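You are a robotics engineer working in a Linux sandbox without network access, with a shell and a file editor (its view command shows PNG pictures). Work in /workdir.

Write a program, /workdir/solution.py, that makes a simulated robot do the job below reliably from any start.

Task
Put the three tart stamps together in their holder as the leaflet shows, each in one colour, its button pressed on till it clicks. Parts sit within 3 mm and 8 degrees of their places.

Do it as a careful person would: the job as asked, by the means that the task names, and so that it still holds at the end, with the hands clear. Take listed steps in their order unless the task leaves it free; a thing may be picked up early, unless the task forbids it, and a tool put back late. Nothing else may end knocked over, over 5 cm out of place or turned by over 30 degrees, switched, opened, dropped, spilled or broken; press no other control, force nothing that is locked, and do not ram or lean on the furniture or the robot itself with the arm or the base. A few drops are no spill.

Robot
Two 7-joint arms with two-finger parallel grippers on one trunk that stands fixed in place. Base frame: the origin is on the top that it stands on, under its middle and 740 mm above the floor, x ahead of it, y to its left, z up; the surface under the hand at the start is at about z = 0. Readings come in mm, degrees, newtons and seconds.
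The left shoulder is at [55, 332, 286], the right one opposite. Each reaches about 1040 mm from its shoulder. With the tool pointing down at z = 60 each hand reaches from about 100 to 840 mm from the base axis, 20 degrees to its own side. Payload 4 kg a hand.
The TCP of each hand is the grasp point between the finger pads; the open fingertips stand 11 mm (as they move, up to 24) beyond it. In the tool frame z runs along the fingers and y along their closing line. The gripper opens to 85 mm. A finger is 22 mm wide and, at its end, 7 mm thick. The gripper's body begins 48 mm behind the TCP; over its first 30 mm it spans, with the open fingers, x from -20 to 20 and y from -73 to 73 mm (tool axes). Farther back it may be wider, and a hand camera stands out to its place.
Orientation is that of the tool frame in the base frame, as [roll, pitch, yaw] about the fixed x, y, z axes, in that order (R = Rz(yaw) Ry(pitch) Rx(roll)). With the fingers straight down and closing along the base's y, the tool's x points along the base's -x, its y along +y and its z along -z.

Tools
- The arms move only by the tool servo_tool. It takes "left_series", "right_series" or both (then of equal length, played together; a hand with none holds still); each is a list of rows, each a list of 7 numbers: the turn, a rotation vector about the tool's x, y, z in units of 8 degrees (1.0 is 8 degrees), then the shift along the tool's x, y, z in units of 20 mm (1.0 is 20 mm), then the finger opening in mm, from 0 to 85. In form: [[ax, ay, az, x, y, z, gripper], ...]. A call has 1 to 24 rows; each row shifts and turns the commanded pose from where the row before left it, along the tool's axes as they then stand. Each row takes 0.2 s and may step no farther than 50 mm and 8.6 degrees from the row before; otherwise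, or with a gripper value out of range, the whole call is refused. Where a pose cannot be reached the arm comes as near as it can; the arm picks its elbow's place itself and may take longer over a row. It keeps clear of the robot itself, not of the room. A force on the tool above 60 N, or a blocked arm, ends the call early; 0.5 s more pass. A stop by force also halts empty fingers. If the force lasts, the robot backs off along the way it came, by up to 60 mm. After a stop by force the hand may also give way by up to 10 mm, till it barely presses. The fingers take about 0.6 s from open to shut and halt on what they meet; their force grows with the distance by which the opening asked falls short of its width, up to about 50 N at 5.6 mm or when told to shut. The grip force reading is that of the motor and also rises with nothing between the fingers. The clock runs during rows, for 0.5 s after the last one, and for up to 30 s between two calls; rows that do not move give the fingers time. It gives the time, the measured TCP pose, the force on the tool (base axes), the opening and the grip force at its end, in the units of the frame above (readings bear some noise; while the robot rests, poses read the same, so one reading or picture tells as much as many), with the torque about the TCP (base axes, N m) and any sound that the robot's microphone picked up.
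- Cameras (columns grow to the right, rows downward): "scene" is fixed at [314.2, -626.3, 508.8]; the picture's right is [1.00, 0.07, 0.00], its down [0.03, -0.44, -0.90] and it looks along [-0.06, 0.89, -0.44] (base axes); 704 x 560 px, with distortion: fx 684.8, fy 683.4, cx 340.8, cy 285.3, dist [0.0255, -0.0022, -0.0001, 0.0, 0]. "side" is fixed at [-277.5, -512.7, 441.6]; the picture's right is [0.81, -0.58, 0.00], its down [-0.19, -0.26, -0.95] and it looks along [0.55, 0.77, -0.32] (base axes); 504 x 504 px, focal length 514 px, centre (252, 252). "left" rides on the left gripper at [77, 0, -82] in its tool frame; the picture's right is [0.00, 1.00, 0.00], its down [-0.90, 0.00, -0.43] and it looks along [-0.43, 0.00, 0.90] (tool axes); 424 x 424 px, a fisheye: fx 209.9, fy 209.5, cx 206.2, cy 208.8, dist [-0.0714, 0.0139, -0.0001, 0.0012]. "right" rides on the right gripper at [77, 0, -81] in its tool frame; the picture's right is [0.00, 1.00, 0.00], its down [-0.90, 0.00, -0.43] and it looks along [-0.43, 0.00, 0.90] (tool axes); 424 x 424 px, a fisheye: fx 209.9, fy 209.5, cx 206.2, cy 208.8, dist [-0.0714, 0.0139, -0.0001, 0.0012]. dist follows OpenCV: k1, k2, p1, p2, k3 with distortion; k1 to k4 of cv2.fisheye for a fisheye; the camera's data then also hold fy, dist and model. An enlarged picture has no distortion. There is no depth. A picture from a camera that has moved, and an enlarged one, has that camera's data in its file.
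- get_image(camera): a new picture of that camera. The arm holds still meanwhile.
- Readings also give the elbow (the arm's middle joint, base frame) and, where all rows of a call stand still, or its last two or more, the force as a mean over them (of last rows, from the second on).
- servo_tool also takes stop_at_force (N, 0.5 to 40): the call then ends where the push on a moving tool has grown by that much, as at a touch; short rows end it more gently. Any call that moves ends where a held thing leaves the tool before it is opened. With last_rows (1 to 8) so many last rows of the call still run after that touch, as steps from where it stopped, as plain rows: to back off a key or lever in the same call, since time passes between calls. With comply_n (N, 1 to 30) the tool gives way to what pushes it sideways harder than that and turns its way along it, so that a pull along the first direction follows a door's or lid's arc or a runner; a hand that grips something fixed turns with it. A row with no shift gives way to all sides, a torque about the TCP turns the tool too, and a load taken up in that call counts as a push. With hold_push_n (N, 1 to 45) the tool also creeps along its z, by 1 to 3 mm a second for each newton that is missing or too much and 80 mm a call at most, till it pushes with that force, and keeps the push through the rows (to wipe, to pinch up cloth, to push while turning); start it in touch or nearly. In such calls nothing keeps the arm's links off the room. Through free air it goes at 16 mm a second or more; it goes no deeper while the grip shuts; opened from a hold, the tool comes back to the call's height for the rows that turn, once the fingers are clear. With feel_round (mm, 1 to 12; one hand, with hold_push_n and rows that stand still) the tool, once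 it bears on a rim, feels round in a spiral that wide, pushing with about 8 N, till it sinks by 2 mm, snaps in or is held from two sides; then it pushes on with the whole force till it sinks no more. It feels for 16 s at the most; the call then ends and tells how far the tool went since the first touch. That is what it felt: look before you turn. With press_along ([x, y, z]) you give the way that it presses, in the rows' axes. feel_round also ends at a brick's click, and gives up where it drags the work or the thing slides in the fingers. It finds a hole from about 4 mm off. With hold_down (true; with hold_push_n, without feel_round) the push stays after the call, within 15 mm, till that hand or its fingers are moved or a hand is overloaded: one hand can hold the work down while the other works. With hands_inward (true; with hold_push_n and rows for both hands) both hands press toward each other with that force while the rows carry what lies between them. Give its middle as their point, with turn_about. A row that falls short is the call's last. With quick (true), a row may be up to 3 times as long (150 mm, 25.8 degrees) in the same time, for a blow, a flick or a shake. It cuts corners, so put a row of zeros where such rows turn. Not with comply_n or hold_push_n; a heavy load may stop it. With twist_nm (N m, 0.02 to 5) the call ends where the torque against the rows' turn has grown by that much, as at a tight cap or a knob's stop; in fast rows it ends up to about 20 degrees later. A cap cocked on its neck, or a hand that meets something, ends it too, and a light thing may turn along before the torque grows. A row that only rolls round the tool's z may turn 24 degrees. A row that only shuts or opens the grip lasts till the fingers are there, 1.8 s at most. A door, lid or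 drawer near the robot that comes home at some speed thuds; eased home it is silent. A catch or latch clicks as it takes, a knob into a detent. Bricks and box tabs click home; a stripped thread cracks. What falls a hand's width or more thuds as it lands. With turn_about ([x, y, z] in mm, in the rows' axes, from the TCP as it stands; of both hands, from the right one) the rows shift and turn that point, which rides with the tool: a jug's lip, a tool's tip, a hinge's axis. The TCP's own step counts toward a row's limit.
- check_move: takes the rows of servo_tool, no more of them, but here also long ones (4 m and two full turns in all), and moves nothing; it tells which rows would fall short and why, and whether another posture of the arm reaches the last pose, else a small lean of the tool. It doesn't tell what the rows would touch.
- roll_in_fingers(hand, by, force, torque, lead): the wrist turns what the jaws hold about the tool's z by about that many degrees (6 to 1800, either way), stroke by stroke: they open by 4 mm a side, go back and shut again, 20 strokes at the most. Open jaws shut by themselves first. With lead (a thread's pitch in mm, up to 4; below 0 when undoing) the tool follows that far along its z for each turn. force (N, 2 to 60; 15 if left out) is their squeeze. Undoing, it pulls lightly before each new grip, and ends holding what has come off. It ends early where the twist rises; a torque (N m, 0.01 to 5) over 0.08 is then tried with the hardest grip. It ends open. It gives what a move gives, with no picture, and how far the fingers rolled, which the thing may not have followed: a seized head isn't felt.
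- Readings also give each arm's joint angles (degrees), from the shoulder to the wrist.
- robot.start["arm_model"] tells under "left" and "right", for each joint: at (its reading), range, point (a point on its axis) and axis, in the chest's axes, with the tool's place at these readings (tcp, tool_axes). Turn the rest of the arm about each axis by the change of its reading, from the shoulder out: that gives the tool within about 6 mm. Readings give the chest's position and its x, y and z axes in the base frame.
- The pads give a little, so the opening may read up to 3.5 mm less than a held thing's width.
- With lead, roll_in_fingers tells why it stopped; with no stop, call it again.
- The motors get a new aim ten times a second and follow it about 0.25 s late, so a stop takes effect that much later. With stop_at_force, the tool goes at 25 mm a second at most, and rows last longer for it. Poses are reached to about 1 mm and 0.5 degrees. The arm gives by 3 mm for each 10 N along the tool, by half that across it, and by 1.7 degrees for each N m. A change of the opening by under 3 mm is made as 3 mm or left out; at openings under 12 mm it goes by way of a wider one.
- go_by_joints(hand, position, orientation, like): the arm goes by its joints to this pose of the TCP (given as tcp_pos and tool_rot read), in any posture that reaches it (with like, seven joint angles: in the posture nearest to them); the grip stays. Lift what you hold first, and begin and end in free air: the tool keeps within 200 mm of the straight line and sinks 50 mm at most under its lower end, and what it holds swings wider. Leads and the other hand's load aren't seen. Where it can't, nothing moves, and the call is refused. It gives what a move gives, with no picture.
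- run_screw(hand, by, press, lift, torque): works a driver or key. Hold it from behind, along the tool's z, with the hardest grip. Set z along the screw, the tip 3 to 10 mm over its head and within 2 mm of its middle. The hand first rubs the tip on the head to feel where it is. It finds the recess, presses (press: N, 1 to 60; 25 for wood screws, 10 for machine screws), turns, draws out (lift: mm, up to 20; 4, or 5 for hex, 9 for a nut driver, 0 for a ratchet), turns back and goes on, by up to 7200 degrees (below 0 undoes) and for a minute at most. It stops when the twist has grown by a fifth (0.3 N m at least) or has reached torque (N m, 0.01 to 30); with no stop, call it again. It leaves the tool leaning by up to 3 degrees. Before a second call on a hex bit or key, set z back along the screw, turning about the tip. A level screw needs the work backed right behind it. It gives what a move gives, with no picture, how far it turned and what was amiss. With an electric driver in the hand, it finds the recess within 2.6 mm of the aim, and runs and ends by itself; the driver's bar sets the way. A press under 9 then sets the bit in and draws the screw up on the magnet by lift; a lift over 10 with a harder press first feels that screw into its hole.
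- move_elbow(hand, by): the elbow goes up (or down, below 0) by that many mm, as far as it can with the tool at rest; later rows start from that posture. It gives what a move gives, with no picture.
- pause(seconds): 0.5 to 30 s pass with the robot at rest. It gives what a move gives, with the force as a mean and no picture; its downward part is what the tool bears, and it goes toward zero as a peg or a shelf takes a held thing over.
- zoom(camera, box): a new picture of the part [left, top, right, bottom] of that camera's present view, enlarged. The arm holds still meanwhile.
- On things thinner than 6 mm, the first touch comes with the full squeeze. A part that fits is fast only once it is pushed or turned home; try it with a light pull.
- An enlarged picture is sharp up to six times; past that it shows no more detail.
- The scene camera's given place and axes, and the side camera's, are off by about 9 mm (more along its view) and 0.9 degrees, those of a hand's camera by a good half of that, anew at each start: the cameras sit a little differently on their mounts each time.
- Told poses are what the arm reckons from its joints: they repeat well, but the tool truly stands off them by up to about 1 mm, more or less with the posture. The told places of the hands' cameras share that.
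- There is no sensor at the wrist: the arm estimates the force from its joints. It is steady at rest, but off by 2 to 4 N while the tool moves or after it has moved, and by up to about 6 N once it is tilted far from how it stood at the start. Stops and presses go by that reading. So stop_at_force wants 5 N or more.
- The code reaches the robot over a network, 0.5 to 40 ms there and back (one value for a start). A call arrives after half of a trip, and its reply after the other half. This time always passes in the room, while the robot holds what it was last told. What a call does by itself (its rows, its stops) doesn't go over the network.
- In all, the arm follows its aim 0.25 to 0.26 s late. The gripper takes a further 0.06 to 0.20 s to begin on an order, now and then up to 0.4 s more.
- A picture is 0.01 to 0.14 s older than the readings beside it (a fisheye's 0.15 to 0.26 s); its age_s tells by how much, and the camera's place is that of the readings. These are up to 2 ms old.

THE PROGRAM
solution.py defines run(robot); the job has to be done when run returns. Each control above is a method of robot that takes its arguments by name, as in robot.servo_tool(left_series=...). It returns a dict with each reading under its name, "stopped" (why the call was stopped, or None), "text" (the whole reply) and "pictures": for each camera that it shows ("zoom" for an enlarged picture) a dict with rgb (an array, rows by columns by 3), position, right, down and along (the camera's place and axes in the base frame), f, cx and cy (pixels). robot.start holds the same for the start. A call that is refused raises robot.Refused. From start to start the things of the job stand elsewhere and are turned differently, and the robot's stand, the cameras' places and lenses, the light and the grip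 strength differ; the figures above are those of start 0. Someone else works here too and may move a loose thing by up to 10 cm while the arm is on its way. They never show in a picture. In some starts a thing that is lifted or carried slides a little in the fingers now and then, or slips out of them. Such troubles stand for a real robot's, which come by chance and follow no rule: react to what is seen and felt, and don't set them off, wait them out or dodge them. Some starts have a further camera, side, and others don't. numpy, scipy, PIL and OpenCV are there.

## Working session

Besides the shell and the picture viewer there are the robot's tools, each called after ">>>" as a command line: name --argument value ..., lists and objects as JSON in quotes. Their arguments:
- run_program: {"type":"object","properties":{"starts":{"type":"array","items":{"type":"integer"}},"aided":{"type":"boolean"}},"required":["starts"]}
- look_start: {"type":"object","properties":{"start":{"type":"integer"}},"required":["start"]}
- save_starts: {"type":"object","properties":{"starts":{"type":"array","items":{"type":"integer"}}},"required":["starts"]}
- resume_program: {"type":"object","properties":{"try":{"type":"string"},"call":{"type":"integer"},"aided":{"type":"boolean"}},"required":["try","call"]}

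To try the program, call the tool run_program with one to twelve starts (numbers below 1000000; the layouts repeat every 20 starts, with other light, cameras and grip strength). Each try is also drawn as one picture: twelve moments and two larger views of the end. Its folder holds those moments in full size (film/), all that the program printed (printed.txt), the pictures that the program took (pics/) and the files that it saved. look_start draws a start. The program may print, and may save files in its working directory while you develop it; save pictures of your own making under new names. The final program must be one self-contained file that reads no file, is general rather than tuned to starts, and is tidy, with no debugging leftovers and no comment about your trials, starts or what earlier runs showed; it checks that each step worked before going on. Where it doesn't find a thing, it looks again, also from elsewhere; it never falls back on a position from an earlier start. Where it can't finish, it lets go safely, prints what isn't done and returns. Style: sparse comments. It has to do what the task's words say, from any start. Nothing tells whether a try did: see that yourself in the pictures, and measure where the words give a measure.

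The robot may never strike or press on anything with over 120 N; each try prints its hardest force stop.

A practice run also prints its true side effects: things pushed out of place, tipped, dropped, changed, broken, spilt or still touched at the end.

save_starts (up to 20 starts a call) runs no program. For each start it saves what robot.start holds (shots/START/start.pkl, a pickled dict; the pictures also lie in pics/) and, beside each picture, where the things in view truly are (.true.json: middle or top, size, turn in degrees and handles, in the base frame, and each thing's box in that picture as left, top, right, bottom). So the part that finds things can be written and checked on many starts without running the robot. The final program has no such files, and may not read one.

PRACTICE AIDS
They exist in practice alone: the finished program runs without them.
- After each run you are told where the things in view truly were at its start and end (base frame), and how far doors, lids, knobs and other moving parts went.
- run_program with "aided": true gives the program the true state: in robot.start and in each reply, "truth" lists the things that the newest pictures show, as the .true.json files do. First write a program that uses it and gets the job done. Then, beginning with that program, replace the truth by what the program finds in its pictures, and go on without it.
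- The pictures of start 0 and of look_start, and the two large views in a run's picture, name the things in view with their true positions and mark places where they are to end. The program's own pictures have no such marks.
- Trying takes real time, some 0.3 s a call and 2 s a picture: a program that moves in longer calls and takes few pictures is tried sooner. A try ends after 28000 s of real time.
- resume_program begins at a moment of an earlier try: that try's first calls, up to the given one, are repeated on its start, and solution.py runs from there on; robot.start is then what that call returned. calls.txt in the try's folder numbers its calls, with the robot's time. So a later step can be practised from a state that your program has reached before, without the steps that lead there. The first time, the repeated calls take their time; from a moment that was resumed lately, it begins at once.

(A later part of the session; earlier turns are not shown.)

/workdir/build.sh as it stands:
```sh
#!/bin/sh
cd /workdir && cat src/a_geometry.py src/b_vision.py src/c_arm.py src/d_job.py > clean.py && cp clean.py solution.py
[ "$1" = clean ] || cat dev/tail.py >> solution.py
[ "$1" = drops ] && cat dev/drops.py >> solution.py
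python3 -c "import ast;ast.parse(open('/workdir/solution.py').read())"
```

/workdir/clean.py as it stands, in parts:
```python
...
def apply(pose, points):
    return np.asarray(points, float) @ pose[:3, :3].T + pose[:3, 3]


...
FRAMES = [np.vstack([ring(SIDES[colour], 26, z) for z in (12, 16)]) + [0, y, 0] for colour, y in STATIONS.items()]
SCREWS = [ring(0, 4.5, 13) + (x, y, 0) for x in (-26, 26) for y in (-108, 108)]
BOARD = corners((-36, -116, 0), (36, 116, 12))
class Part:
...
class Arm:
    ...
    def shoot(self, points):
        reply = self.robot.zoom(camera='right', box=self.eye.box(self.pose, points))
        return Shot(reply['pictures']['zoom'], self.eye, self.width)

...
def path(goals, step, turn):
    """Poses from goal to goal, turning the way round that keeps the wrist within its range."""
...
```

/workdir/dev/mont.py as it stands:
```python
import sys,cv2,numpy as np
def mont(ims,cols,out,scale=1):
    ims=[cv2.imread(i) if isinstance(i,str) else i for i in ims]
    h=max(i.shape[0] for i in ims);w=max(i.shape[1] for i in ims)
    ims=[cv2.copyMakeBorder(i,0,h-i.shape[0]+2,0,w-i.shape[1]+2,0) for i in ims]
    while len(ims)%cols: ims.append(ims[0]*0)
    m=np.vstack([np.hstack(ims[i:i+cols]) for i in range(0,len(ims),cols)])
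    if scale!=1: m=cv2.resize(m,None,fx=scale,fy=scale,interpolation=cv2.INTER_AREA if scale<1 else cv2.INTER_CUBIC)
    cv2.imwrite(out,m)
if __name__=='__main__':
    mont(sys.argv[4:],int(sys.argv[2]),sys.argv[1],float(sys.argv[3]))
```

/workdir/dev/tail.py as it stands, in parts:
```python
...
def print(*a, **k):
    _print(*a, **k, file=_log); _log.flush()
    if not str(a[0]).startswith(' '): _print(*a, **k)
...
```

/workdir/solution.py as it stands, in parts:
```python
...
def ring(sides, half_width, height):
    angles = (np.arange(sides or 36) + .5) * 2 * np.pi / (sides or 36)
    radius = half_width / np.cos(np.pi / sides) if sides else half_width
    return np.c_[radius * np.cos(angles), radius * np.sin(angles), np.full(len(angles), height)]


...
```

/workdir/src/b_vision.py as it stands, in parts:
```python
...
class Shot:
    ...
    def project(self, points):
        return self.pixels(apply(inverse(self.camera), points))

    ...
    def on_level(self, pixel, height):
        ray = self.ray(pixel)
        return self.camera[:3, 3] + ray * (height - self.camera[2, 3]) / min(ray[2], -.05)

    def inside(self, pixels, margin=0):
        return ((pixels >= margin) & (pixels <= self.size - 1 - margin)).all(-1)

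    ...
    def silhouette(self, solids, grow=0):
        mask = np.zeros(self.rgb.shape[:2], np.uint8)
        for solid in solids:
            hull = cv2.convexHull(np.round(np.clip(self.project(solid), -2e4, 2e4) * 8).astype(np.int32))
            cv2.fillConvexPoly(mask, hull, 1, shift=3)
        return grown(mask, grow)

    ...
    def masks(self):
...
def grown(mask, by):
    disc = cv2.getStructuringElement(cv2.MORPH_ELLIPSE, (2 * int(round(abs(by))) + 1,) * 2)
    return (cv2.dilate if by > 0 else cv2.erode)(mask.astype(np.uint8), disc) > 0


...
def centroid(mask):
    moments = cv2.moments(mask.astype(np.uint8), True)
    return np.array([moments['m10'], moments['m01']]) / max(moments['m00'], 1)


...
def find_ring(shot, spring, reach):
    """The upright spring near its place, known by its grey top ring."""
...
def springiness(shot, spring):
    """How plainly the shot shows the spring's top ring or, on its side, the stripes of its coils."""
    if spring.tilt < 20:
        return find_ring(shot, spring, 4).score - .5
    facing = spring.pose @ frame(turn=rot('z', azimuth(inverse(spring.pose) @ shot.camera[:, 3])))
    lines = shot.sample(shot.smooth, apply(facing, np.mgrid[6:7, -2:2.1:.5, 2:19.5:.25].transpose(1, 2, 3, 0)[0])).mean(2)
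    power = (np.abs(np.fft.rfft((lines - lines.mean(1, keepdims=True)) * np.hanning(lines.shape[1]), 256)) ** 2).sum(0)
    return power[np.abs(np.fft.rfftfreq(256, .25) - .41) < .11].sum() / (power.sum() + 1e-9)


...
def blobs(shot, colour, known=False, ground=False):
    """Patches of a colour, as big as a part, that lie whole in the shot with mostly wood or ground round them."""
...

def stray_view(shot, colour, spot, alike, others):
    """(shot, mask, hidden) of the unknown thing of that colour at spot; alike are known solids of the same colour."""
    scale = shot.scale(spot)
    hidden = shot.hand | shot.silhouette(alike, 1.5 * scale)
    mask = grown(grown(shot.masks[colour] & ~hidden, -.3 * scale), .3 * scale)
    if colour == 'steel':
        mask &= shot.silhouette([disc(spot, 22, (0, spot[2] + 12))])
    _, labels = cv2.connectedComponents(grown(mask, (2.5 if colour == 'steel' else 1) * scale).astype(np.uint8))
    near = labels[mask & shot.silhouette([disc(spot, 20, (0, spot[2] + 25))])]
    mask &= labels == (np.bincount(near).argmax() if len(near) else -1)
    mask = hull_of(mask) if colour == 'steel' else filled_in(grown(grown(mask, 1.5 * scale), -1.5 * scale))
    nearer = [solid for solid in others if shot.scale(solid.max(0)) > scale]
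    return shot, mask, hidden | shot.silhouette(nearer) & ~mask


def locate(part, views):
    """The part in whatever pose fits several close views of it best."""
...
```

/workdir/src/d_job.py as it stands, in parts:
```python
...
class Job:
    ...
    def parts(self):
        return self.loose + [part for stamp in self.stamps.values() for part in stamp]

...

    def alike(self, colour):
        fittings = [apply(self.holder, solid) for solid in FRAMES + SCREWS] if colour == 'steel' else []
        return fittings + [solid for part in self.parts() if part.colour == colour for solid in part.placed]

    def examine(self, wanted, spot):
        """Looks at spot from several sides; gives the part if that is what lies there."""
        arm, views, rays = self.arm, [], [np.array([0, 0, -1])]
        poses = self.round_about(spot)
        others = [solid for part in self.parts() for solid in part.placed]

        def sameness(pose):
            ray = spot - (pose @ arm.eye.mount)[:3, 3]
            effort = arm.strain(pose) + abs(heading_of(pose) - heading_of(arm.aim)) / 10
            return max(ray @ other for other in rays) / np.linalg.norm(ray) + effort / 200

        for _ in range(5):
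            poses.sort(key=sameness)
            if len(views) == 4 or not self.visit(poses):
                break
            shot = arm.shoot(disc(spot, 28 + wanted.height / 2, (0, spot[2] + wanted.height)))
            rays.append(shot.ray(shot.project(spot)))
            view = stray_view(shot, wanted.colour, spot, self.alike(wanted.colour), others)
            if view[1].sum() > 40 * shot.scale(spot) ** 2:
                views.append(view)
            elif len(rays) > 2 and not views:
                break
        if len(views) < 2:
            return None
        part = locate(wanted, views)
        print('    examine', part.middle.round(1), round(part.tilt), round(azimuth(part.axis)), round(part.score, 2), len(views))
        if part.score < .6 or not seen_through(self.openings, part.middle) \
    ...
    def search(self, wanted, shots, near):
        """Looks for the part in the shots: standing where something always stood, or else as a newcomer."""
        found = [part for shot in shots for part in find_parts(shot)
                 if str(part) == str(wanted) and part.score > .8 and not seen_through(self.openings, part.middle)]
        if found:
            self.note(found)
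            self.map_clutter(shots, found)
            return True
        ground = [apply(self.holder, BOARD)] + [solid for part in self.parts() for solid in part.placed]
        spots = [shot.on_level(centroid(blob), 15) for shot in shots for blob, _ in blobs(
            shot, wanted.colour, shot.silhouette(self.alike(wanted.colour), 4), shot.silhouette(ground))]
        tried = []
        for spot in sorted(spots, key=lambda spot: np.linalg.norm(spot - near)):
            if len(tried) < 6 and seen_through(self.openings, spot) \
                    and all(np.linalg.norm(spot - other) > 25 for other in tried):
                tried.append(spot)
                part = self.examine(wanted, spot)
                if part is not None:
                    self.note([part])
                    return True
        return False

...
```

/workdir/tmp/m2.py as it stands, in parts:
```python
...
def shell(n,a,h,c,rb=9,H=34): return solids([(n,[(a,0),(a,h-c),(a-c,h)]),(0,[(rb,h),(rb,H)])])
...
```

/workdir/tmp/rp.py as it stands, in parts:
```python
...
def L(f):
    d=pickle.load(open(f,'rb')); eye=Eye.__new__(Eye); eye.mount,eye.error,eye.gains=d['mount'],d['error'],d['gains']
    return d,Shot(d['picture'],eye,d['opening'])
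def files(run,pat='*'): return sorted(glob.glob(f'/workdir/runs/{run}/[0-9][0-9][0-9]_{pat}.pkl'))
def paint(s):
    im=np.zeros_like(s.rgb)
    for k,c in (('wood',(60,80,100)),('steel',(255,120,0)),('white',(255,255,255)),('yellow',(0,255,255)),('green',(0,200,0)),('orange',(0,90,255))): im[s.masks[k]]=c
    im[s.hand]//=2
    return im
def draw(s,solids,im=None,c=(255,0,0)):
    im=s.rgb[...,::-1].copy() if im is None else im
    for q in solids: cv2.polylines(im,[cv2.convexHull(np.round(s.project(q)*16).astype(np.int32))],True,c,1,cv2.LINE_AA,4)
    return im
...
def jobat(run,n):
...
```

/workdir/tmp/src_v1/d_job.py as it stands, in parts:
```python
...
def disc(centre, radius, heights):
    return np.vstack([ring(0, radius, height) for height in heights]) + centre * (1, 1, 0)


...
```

View /workdir/tmp/a.png

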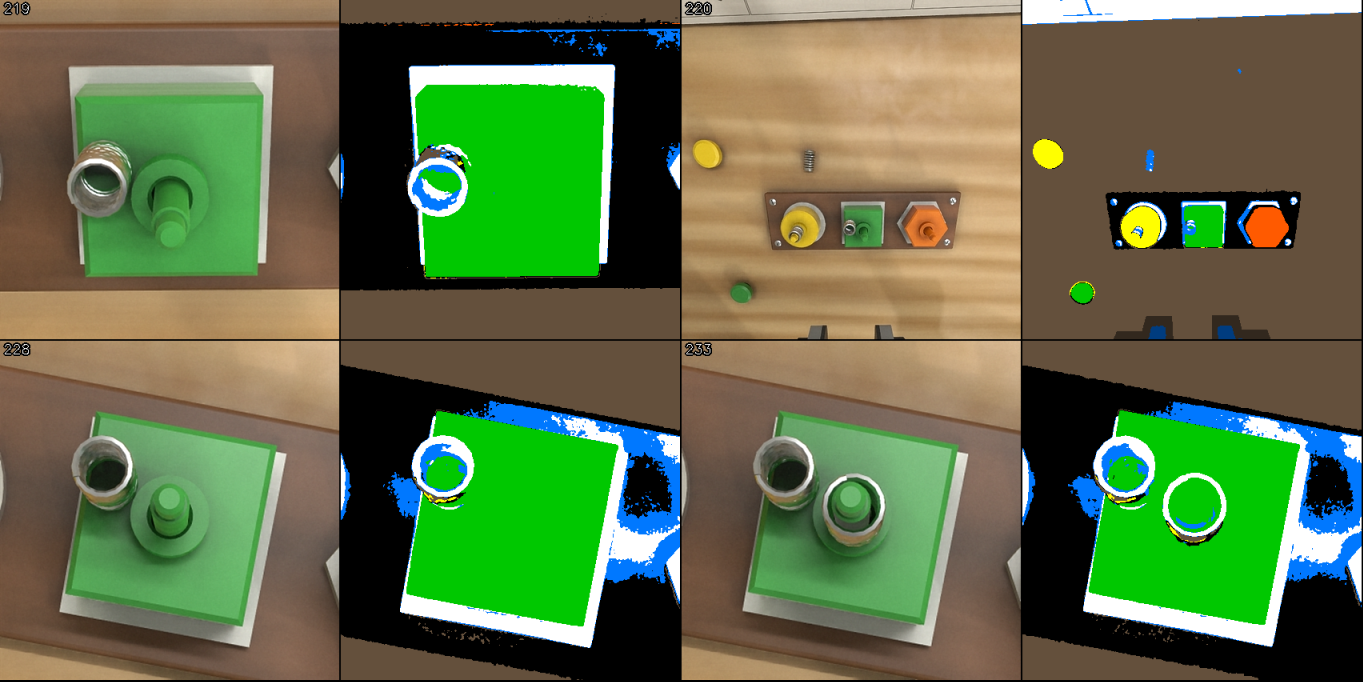

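```bash
cd /workdir && python3 - <<'E'
import re
p='src/b_vision.py'; s=open(p).read()
old=s[s.index("def stray_view("):s.index("    _, labels = cv2.connectedComponents(grown(mask, (2.5")]
new='''def stray_view(shot, colour, spot, known, others):
    """(shot, mask, hidden) of the unknown thing of that colour at spot; known masks the rest of that colour."""
    scale, hidden = shot.scale(spot), shot.hand | known
    mask = grown(grown(shot.masks[colour] & ~hidden, -.3 * scale), .3 * scale)
    if colour == 'steel':
        mask &= shot.silhouette([disc(spot, 22, spot[2] + np.array([-15, 12]))])
'''
s=s.replace(old,new)
s=s.replace("near = labels[mask & shot.silhouette([disc(spot, 20, (0, spot[2] + 25))])]","near = labels[mask & shot.silhouette([disc(spot, 20, spot[2] + np.array([-15, 25]))])]")
open(p,'w').write(s)
p='src/d_job.py'; s=open(p).read()
old=s[s.index("    def alike(self"):s.index("    def examine(self")]
new='''    def accounted(self, shot, colour, margin):
        """The part of the shot in which known things show that colour."""
        fittings = [apply(self.holder, solid) for solid in FRAMES + SCREWS if colour == 'steel']
        covers = [solid for stamp in self.stamps.values() for part in stamp[:2] for solid in part.placed]
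        alike = [solid for part in self.parts() if part.colour == colour for solid in part.placed]
        return shot.silhouette(fittings, margin) & ~shot.silhouette(covers, -margin) | shot.silhouette(alike, margin)

    def spot_at(self, shot, pixel):
        """Where a part seen at pixel lies: on top of a fitted shell, or else on the table."""
        high = shot.on_level(pixel, 53)
        if any(np.linalg.norm((high - shell.middle)[:2]) < 26 for stamp in self.stamps.values() for shell in stamp[1:2]):
            return high
        return shot.on_level(pixel, 15)

'''
s=s.replace(old,new)
s=s.replace("""            view = stray_view(shot, wanted.colour, spot, self.alike(wanted.colour), others)
""","""            known = self.accounted(shot, wanted.colour, 1.5 * shot.scale(spot))
            view = stray_view(shot, wanted.colour, spot, known, others)
""")
s=s.replace("""        spots = [shot.on_level(centroid(blob), 15) for shot in shots for blob, _ in blobs(
            shot, wanted.colour, shot.silhouette(self.alike(wanted.colour), 4), shot.silhouette(ground))]
""","""        spots = [self.spot_at(shot, centroid(blob)) for shot in shots
                 for blob, _ in blobs(shot, wanted.colour, self.accounted(shot, wanted.colour, 4), shot.silhouette(ground))]
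""")
s=s.replace("shot = arm.shoot(disc(spot, 28 + wanted.height / 2, (0, spot[2] + wanted.height)))","shot = arm.shoot(disc(spot, 28 + wanted.height / 2, (spot[2] - 15, spot[2] + wanted.height)))")
open(p,'w').write(s)
E
cd tmp && cat > t1.py <<'E'
exec(open('rp.py').read().split("if __name__")[0])
run='021_start48'
job,S,d=jobat(run,220)
ims=[]
for n in (220,223,234,235,236,237,238,239,240,241,242,243):
    d,s=L(files(run)[n])
    job.stamps={c:[Part(*p) for p in v] for c,v in d['stamps'].items()}; job.loose=[Part(*p) for p in d['loose']]
    ground = [apply(job.holder, BOARD)] + [solid for part in job.parts() for solid in part.placed]
    k=job.accounted(s,'steel',4)
    B=list(blobs(s,'steel',k,s.silhouette(ground)))
    print(n,[(job.spot_at(s,centroid(b)).round(),round(b.sum()/s.scale(s.on_level(centroid(b),12))**2)) for b,_ in B])
    if n in (220,223,238,239):
        im=paint(s); im[k]=(255,0,255)
        c=s.project(job.holder[:3,3]).astype(int); c=np.clip(c,100,323)
        ims.append(cv2.resize(im[c[1]-100:c[1]+100,c[0]-100:c[0]+100],None,fx=2,fy=2,interpolation=0))
mont(ims,4,'a.png',.8)
E
python3 t1.py
```

```text
220 [(array([307., 154.,  53.]), 169)]
223 [(array([422., 117.,  15.]), 137)]
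234 []
235 [(array([ 304., -122.,   15.]), 138), (array([ 338., -138.,   15.]), 237), (array([ 370., -147.,   15.]), 358), (array([ 329., -168.,   15.]), 98), (array([ 368., -205.,   15.]), 295), (array([ 366., -254.,   15.]), 323)]
236 [(array([ 431., -122.,   15.]), 99)]
237 []
238 [(array([307., 159.,  53.]), 257)]
239 []
240 []
241 []
242 []
243 [(array([306., 245.,  15.]), 80), (array([307., 155.,  53.]), 239)]
```

View /workdir/tmp/a.png

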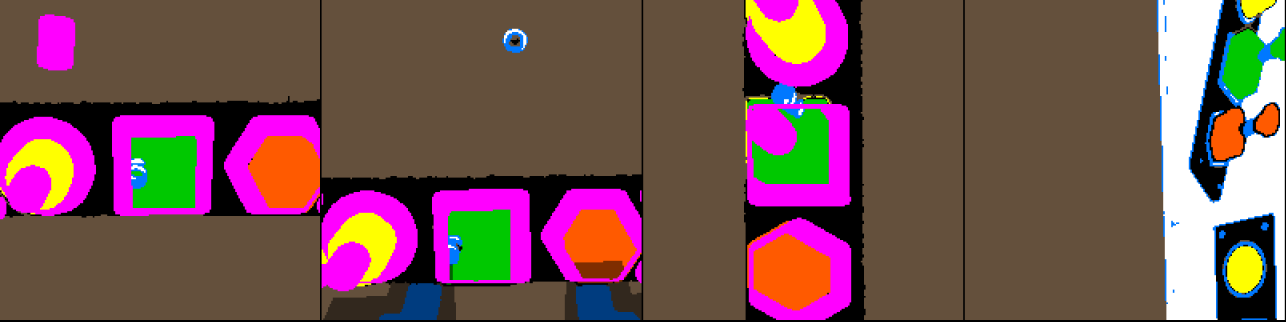

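```bash
cd /workdir/tmp && cat > t1.py <<'E'
exec(open('rp.py').read().split("if __name__")[0])
run='021_start48'
job,S,d=jobat(run,220)
views=[];ims=[]
spot=np.array([307.,158,53])
for f in files(run,'examine')[-40:]:
    d,s=L(f)
    if int(os.path.basename(f)[:3])<240 or np.linalg.norm(d['spot'][:2]-(304,170))>25: continue
    job.stamps={c:[Part(*p) for p in v] for c,v in d['stamps'].items()}; job.loose=[Part(*p) for p in d['loose']]
    print(os.path.basename(f),d['spot'].round(),s.inside(s.project(spot)),[ (t['centre'],t['tilt']) for t in d['truth'] if 'spring' in t['name']])
    if not s.inside(s.project(spot),30): continue
    others = [solid for part in job.parts() for solid in part.placed]
    v=stray_view(s,'steel',spot,job.accounted(s,'steel',1.5*s.scale(spot)),others)
    views.append(v)
views=views[:4]
p=locate(Part('spring','steel',np.eye(4)),views); print(p.middle,p.tilt,p.score,[springiness(v[0],p) for v in views])
for v in views:
    im=draw(v[0],p.placed); ims.append(im)
for v in views:
    im=v[0].rgb[...,::-1].copy(); im[v[2]]//=3; im[v[1]]=im[v[1]]//2+np.uint8([120,0,120]); ims.append(im)
mont(ims,len(views),'a.png',.7)
E
python3 t1.py
```

```text
244_examine.pkl [293. 175.  15.] True [([301.0, 214.0, 61.0], 0), ([300.0, 140.0, 61.0], 0), ([306.0, 156.0, 54.0], 0)]
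245_examine.pkl [293. 175.  15.] True [([301.0, 214.0, 61.0], 0), ([300.0, 140.0, 61.0], 0), ([306.0, 156.0, 54.0], 0)]
246_examine.pkl [293. 175.  15.] True [([301.0, 214.0, 61.0], 0), ([300.0, 140.0, 61.0], 0), ([306.0, 156.0, 54.0], 0)]
247_examine.pkl [293. 175.  15.] True [([301.0, 214.0, 61.0], 0), ([300.0, 140.0, 61.0], 0), ([306.0, 156.0, 54.0], 0)]
248_examine.pkl [293. 175.  15.] True [([301.0, 214.0, 61.0], 0), ([300.0, 140.0, 61.0], 0), ([306.0, 156.0, 54.0], 0)]
275_examine.pkl [306. 175.  15.] True [([301.0, 214.0, 61.0], 0), ([300.0, 140.0, 61.0], 0), ([306.0, 156.0, 54.0], 0)]
276_examine.pkl [306. 175.  15.] True [([301.0, 214.0, 61.0], 0), ([300.0, 140.0, 61.0], 0), ([306.0, 156.0, 54.0], 0)]
277_examine.pkl [306. 175.  15.] True [([301.0, 214.0, 61.0], 0), ([300.0, 140.0, 61.0], 0), ([306.0, 156.0, 54.0], 0)]
278_examine.pkl [306. 175.  15.] True [([301.0, 214.0, 61.0], 0), ([300.0, 140.0, 61.0], 0), ([306.0, 156.0, 54.0], 0)]
279_examine.pkl [306. 175.  15.] True [([301.0, 214.0, 61.0], 0), ([300.0, 140.0, 61.0], 0), ([306.0, 156.0, 54.0], 0)]
[305.56 155.    53.85] 0.0 0.7746635430332146 [np.float64(0.19631151598998098), np.float64(0.3463933275258353), 0.5, np.float64(0.11050222059149661)]
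```

View /workdir/tmp/a.png

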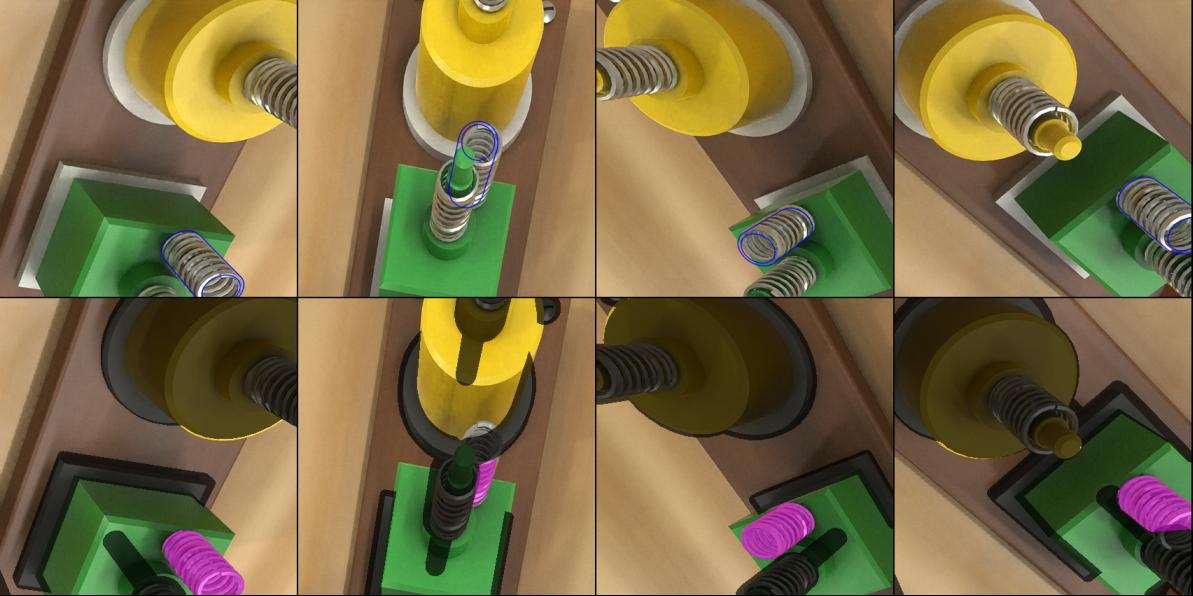

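```bash
cd /workdir && python3 - <<'E'
p='src/b_vision.py'; s=open(p).read()
s=s.replace('''    """How plainly the shot shows the spring's top ring or, on its side, the stripes of its coils."""
    if spring.tilt < 20:
        return find_ring(shot, spring, 4).score - .5
''','''    """How plainly the shot shows the stripes of the spring's coils, or its top ring."""
''')
s=s.replace('''    return power[np.abs(np.fft.rfftfreq(256, .25) - .41) < .11].sum() / (power.sum() + 1e-9)
''','''    stripes = power[np.abs(np.fft.rfftfreq(256, .25) - .41) < .11].sum() / (power.sum() + 1e-9)
    return max(stripes, find_ring(shot, spring, 4).score - .5) if spring.tilt < 20 else stripes
''')
open(p,'w').write(s)
E
cd tmp && python3 t1.py | tail -1; cd .. && ./build.sh && wc -l solution.py
```

```text
[305.56 155.    53.85] 0.0 0.7746635430332146 [np.float64(0.38133579756928543), np.float64(0.3463933275258353), np.float64(0.6056735470757585), np.float64(0.46659627624512073)]
1692 solution.py
```

>>> run_program --starts '[61,69,71,73]' --aided true

```text
start 61: the program ran to its end; ended at 640 s after 517 calls; force stops 0; side effects: none; picture: runs/022_start61/film.png
truly, at the start (base frame, mm): yellow stamp plunger middle [282.0, 296.0, 34.0], turned 87.0 degrees; yellow stamp shell middle [461.0, -37.0, 17.0], turned -173.0 degrees; stamp spring middle [266.0, 370.0, 11.0], turned 0.0 degrees; green stamp plunger middle [188.0, 298.0, 34.0], turned 77.0 degrees; green stamp shell middle [423.0, 101.0, 17.0], turned -121.0 degrees; stamp spring middle [485.0, 32.0, 11.0], turned -67.0 degrees; orange stamp plunger middle [200.0, 180.0, 34.0], turned -50.0 degrees; orange stamp shell middle [376.0, -31.0, 17.0], turned 125.0 degrees; stamp spring middle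 [138.0, 104.0, 11.0], turned -161.0 degrees; yellow stamp button middle [176.0, 94.0, 10.0], turned 1.0 degrees; green stamp button middle [424.0, 189.0, 10.0], turned 87.0 degrees; orange stamp button middle [332.0, 415.0, 10.0], turned -2.0 degrees; tart stamp leaflet middle [611.0, 52.0, 133.0], turned -89.0 degrees; brass thumb nut middle [370.0, -147.0, 9.0], turned -90.0 degrees; bearing block middle [280.0, -154.0, 15.0], turned -90.0 degrees; brass thumb nut middle [370.0, -205.0, 9.0], turned -90.0 degrees
truly, at the end (base frame, mm): yellow stamp plunger middle [299.0, 212.0, 46.0], turned 89.0 degrees; yellow stamp shell middle [299.0, 212.0, 33.0], turned 146.0 degrees; stamp spring middle [300.0, 68.0, 61.0], turned -8.0 degrees; green stamp plunger middle [300.0, 140.0, 46.0], turned 90.0 degrees; green stamp shell middle [300.0, 141.0, 33.0], turned -90.0 degrees; stamp spring middle [300.0, 140.0, 61.0], turned 16.0 degrees; orange stamp plunger middle [300.0, 68.0, 46.0], turned -30.0 degrees; orange stamp shell middle [299.0, 68.0, 33.0], turned 150.0 degrees; stamp spring middle [299.0, 212.0, 61.0], turned 179.0 degrees; yellow stamp button middle [299.0, 212.0, 83.0], turned 2.0 degrees; green stamp button middle [300.0, 140.0, 83.0], turned 88.0 degrees; orange stamp button middle [300.0, 68.0, 83.0], turned 39.0 degrees; bearing block middle [280.0, -154.0, 15.0], turned -90.0 degrees
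Trouble: the part slipped from the fingers
All three stamps are put together.
real s 576 calls 517 shots 106

start 69: the program ran to its end; ended at 595 s after 487 calls; force stops 0; side effects: none; picture: runs/022_start69/film.png
truly, at the start (base frame, mm): yellow stamp plunger middle [339.0, 251.0, 34.0], turned -28.0 degrees; yellow stamp shell middle [129.0, 198.0, 17.0], turned 129.0 degrees; stamp spring middle [422.0, 420.0, 11.0], turned 109.0 degrees; green stamp plunger middle [404.0, 132.0, 34.0], turned -172.0 degrees; green stamp shell middle [347.0, 58.0, 17.0], turned -68.0 degrees; stamp spring middle [378.0, 486.0, 11.0], turned 162.0 degrees; orange stamp plunger middle [343.0, 370.0, 34.0], turned 3.0 degrees; orange stamp shell middle [125.0, 118.0, 17.0], turned -2.0 degrees; stamp spring middle [432.0, 272.0, 11.0], turned 35.0 degrees; yellow stamp button middle [347.0, 154.0, 10.0], turned 170.0 degrees; green stamp button middle [143.0, 18.0, 10.0], turned -86.0 degrees; orange stamp button middle [333.0, -36.0, 10.0], turned -144.0 degrees; brass thumb nut middle [320.0, -97.0, 9.0], turned -90.0 degrees; tart stamp leaflet middle [574.0, 162.0, 133.0], turned -90.0 degrees; brass thumb nut middle [320.0, -155.0, 9.0], turned -90.0 degrees; bearing block middle [230.0, -104.0, 15.0], turned -90.0 degrees
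truly, at the end (base frame, mm): yellow stamp plunger middle [250.0, 261.0, 46.0], turned -29.0 degrees; yellow stamp shell middle [250.0, 261.0, 33.0], turned 133.0 degrees; stamp spring middle [251.0, 190.0, 61.0], turned 89.0 degrees; green stamp plunger middle [250.0, 189.0, 46.0], turned 180.0 degrees; green stamp shell middle [250.0, 190.0, 33.0], turned -90.0 degrees; stamp spring middle [250.0, 118.0, 61.0], turned -157.0 degrees; orange stamp plunger middle [250.0, 118.0, 46.0], turned -30.0 degrees; orange stamp shell middle [249.0, 118.0, 33.0], turned -29.0 degrees; stamp spring middle [250.0, 261.0, 61.0], turned 54.0 degrees; yellow stamp button middle [250.0, 261.0, 83.0], turned 169.0 degrees; green stamp button middle [250.0, 189.0, 83.0], turned -88.0 degrees; orange stamp button middle [250.0, 118.0, 83.0], turned -144.0 degrees; bearing block middle [230.0, -104.0, 15.0], turned -90.0 degrees; brass thumb nut middle [320.0, -97.0, 9.0], turned -90.0 degrees; bearing block middle [230.0, -156.0, 15.0], turned -90.0 degrees; brass thumb nut middle [320.0, -155.0, 9.0], turned -90.0 degrees
All three stamps are put together.
real s 536 calls 487 shots 98

start 71: the program ran to its end; ended at 599 s after 488 calls; force stops 0; side effects: none; picture: runs/022_start71/film.png
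truly, at the start (base frame, mm): yellow stamp plunger middle [266.0, 292.0, 34.0], turned 67.0 degrees; yellow stamp shell middle [195.0, -91.0, 17.0], turned -37.0 degrees; stamp spring middle [328.0, 388.0, 11.0], turned -51.0 degrees; green stamp plunger middle [152.0, 135.0, 34.0], turned -61.0 degrees; green stamp shell middle [344.0, 115.0, 17.0], turned 0.0 degrees; stamp spring middle [332.0, 214.0, 11.0], turned 158.0 degrees; orange stamp plunger middle [383.0, 232.0, 34.0], turned 7.0 degrees; orange stamp shell middle [102.0, 49.0, 17.0], turned 129.0 degrees; stamp spring middle [214.0, 313.0, 11.0], turned -142.0 degrees; yellow stamp button middle [364.0, -137.0, 10.0], turned -36.0 degrees; green stamp button middle [331.0, 55.0, 10.0], turned 150.0 degrees; orange stamp button middle [417.0, 38.0, 10.0], turned -170.0 degrees; tart stamp leaflet middle [569.0, 90.0, 133.0], turned -90.0 degrees; brass thumb nut middle [320.0, -197.0, 9.0], turned -90.0 degrees; bearing block middle [230.0, -204.0, 15.0], turned -90.0 degrees; brass thumb nut middle [320.0, -255.0, 9.0], turned -90.0 degrees
truly, at the end (base frame, mm): yellow stamp plunger middle [250.0, 161.0, 46.0], turned 67.0 degrees; yellow stamp shell middle [250.0, 162.0, 33.0], turned -38.0 degrees; stamp spring middle [251.0, 18.0, 61.0], turned -31.0 degrees; green stamp plunger middle [250.0, 90.0, 46.0], turned -90.0 degrees; green stamp shell middle [251.0, 89.0, 33.0], turned 0.0 degrees; stamp spring middle [250.0, 161.0, 61.0], turned 160.0 degrees; orange stamp plunger middle [250.0, 18.0, 46.0], turned -30.0 degrees; orange stamp shell middle [250.0, 17.0, 33.0], turned 149.0 degrees; stamp spring middle [251.0, 89.0, 61.0], turned -143.0 degrees; yellow stamp button middle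 [250.0, 161.0, 83.0], turned -34.0 degrees; green stamp button middle [250.0, 90.0, 83.0], turned 149.0 degrees; orange stamp button middle [250.0, 18.0, 83.0], turned -70.0 degrees
Trouble: the orange shell is not where it was
All three stamps are put together.
real s 556 calls 488 shots 104

start 73: the program ran to its end; ended at 563 s after 471 calls; force stops 0; side effects: none; picture: runs/022_start73/film.png
truly, at the start (base frame, mm): yellow stamp plunger middle [312.0, 415.0, 34.0], turned 93.0 degrees; yellow stamp shell middle [204.0, 146.0, 17.0], turned 143.0 degrees; stamp spring middle [224.0, 208.0, 11.0], turned -110.0 degrees; green stamp plunger middle [396.0, 169.0, 34.0], turned -115.0 degrees; green stamp shell middle [383.0, 88.0, 17.0], turned 24.0 degrees; stamp spring middle [181.0, -11.0, 11.0], turned 58.0 degrees; orange stamp plunger middle [423.0, 319.0, 34.0], turned 51.0 degrees; orange stamp shell middle [117.0, 88.0, 17.0], turned -9.0 degrees; stamp spring middle [281.0, -23.0, 11.0], turned 23.0 degrees; yellow stamp button middle [389.0, -49.0, 10.0], turned -51.0 degrees; green stamp button middle [234.0, 310.0, 10.0], turned 161.0 degrees; orange stamp button middle [354.0, 337.0, 10.0], turned 100.0 degrees; brass thumb nut middle [370.0, -147.0, 9.0], turned -90.0 degrees; bearing block middle [280.0, -154.0, 15.0], turned -90.0 degrees; tart stamp leaflet middle [619.0, 140.0, 133.0], turned -90.0 degrees; brass thumb nut middle [370.0, -205.0, 9.0], turned -90.0 degrees
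truly, at the end (base frame, mm): yellow stamp plunger middle [300.0, 211.0, 46.0], turned 73.0 degrees; yellow stamp shell middle [300.0, 212.0, 33.0], turned 141.0 degrees; stamp spring middle [299.0, 212.0, 61.0], turned -110.0 degrees; green stamp plunger middle [299.0, 140.0, 46.0], turned -90.0 degrees; green stamp shell middle [300.0, 140.0, 33.0], turned 90.0 degrees; stamp spring middle [301.0, 68.0, 61.0], turned 59.0 degrees; orange stamp plunger middle [300.0, 68.0, 46.0], turned 90.0 degrees; orange stamp shell middle [301.0, 68.0, 33.0], turned 30.0 degrees; stamp spring middle [300.0, 140.0, 61.0], turned 44.0 degrees; yellow stamp button middle [300.0, 211.0, 83.0], turned -52.0 degrees; green stamp button middle [299.0, 140.0, 83.0], turned 161.0 degrees; orange stamp button middle [300.0, 68.0, 83.0], turned 99.0 degrees; bearing block middle [280.0, -154.0, 15.0], turned -90.0 degrees
All three stamps are put together.
real s 496 calls 471 shots 96
```

```bash
cd /workdir && python3 dev/sum.py '022*' | cut -c1-330
```

```text
# 022_start61
   ssp c317 s69 seat h45>5 l20>20 z 30 | !! call 337 421.7 ['stopped in row 8 (right hand): the held thing left the tool; the commanded pose is now the measured one'] | truth spring [270, 286, 11] -11 0 call 337 | Trouble: the part slipped from the fingers | examine [269.1 285.8 10.2] 0 -65 0.94 4
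   gbu c431 s91 seat h45>45 l10>10 z 28 | study [0.77 0.43 0.32] 0.34 | t7.0 | t1.1 | snap 22.2 N
   obu c479 s99 seat h60>100 l30>30 z 29 | t1.4 | snap 28.4 N | All three stamps are put together.
   ok ypl:t0.0 gpl:t-0.1 opl:t0.0 ysh:t0.1 gsh:t0.2 osh:t-0.1 ssp:t0.0 ssp:t21.8,t-0.7 ssp:t21.8,t-0.4 ybu:t1.1,21.4N
# 022_start69
   obu c447 s91 seat h90>90 l0>0 z 28 | t2.1 | snap 22.4 N | All three stamps are put together.
   ok ypl:t-0.7 gpl:t1.2 opl:t-0.0 ysh:t-0.2 gsh:t0.2 osh:t0.2 ssp:t-0.2 ssp:t-0.1 ssp:t0.1 ybu:t5.8,t8.0,t1.0,23.N gbu:t6.4,t6.6,t1.2,33.7N
# 022_start71
   osh c198 s50 seat h10>90 l-20>-20 z 28 | truth orange shell [37, 97, 17] 128 0 call 206 | take [99.65 47.28] 36.1 0.00 | Trouble: the orange shell is not where it was | examine [37.1 96.5 17. ] 0 76 0.99 4
   obu c449 s97 seat h0>100 l30>30 z 29 | t1.3 | snap 28.7 N | All three stamps are put together.
   ok ypl:t0.0 gpl:t0.2 opl:t-0.1 ysh:t0.2 gsh:t0.0 osh:t0.1 ssp:t0.1 ssp:t22.6,t22.7,t0.2 ssp:t-0.3 ybu:t1.2,26.8N gbu:t1.1,29.9N
# 022_start73
   gbu c396 s82 seat h60>60 l10>10 z 28 | study [0.23 1.22 1.2 ] 0.28 | t1.9 | snap 21.8 N
   obu c431 s89 seat h105>104 l20>20 z 29 | t2.0 | snap 27.7 N | All three stamps are put together.
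   ok ypl:t-0.5 gpl:t1.0 opl:t0.1 ysh:t0.3 gsh:t0.1 osh:t0.1 ssp:t0.1 ssp:t0.1 ssp:t-0.0 ybu:t0.6,32.8N
```

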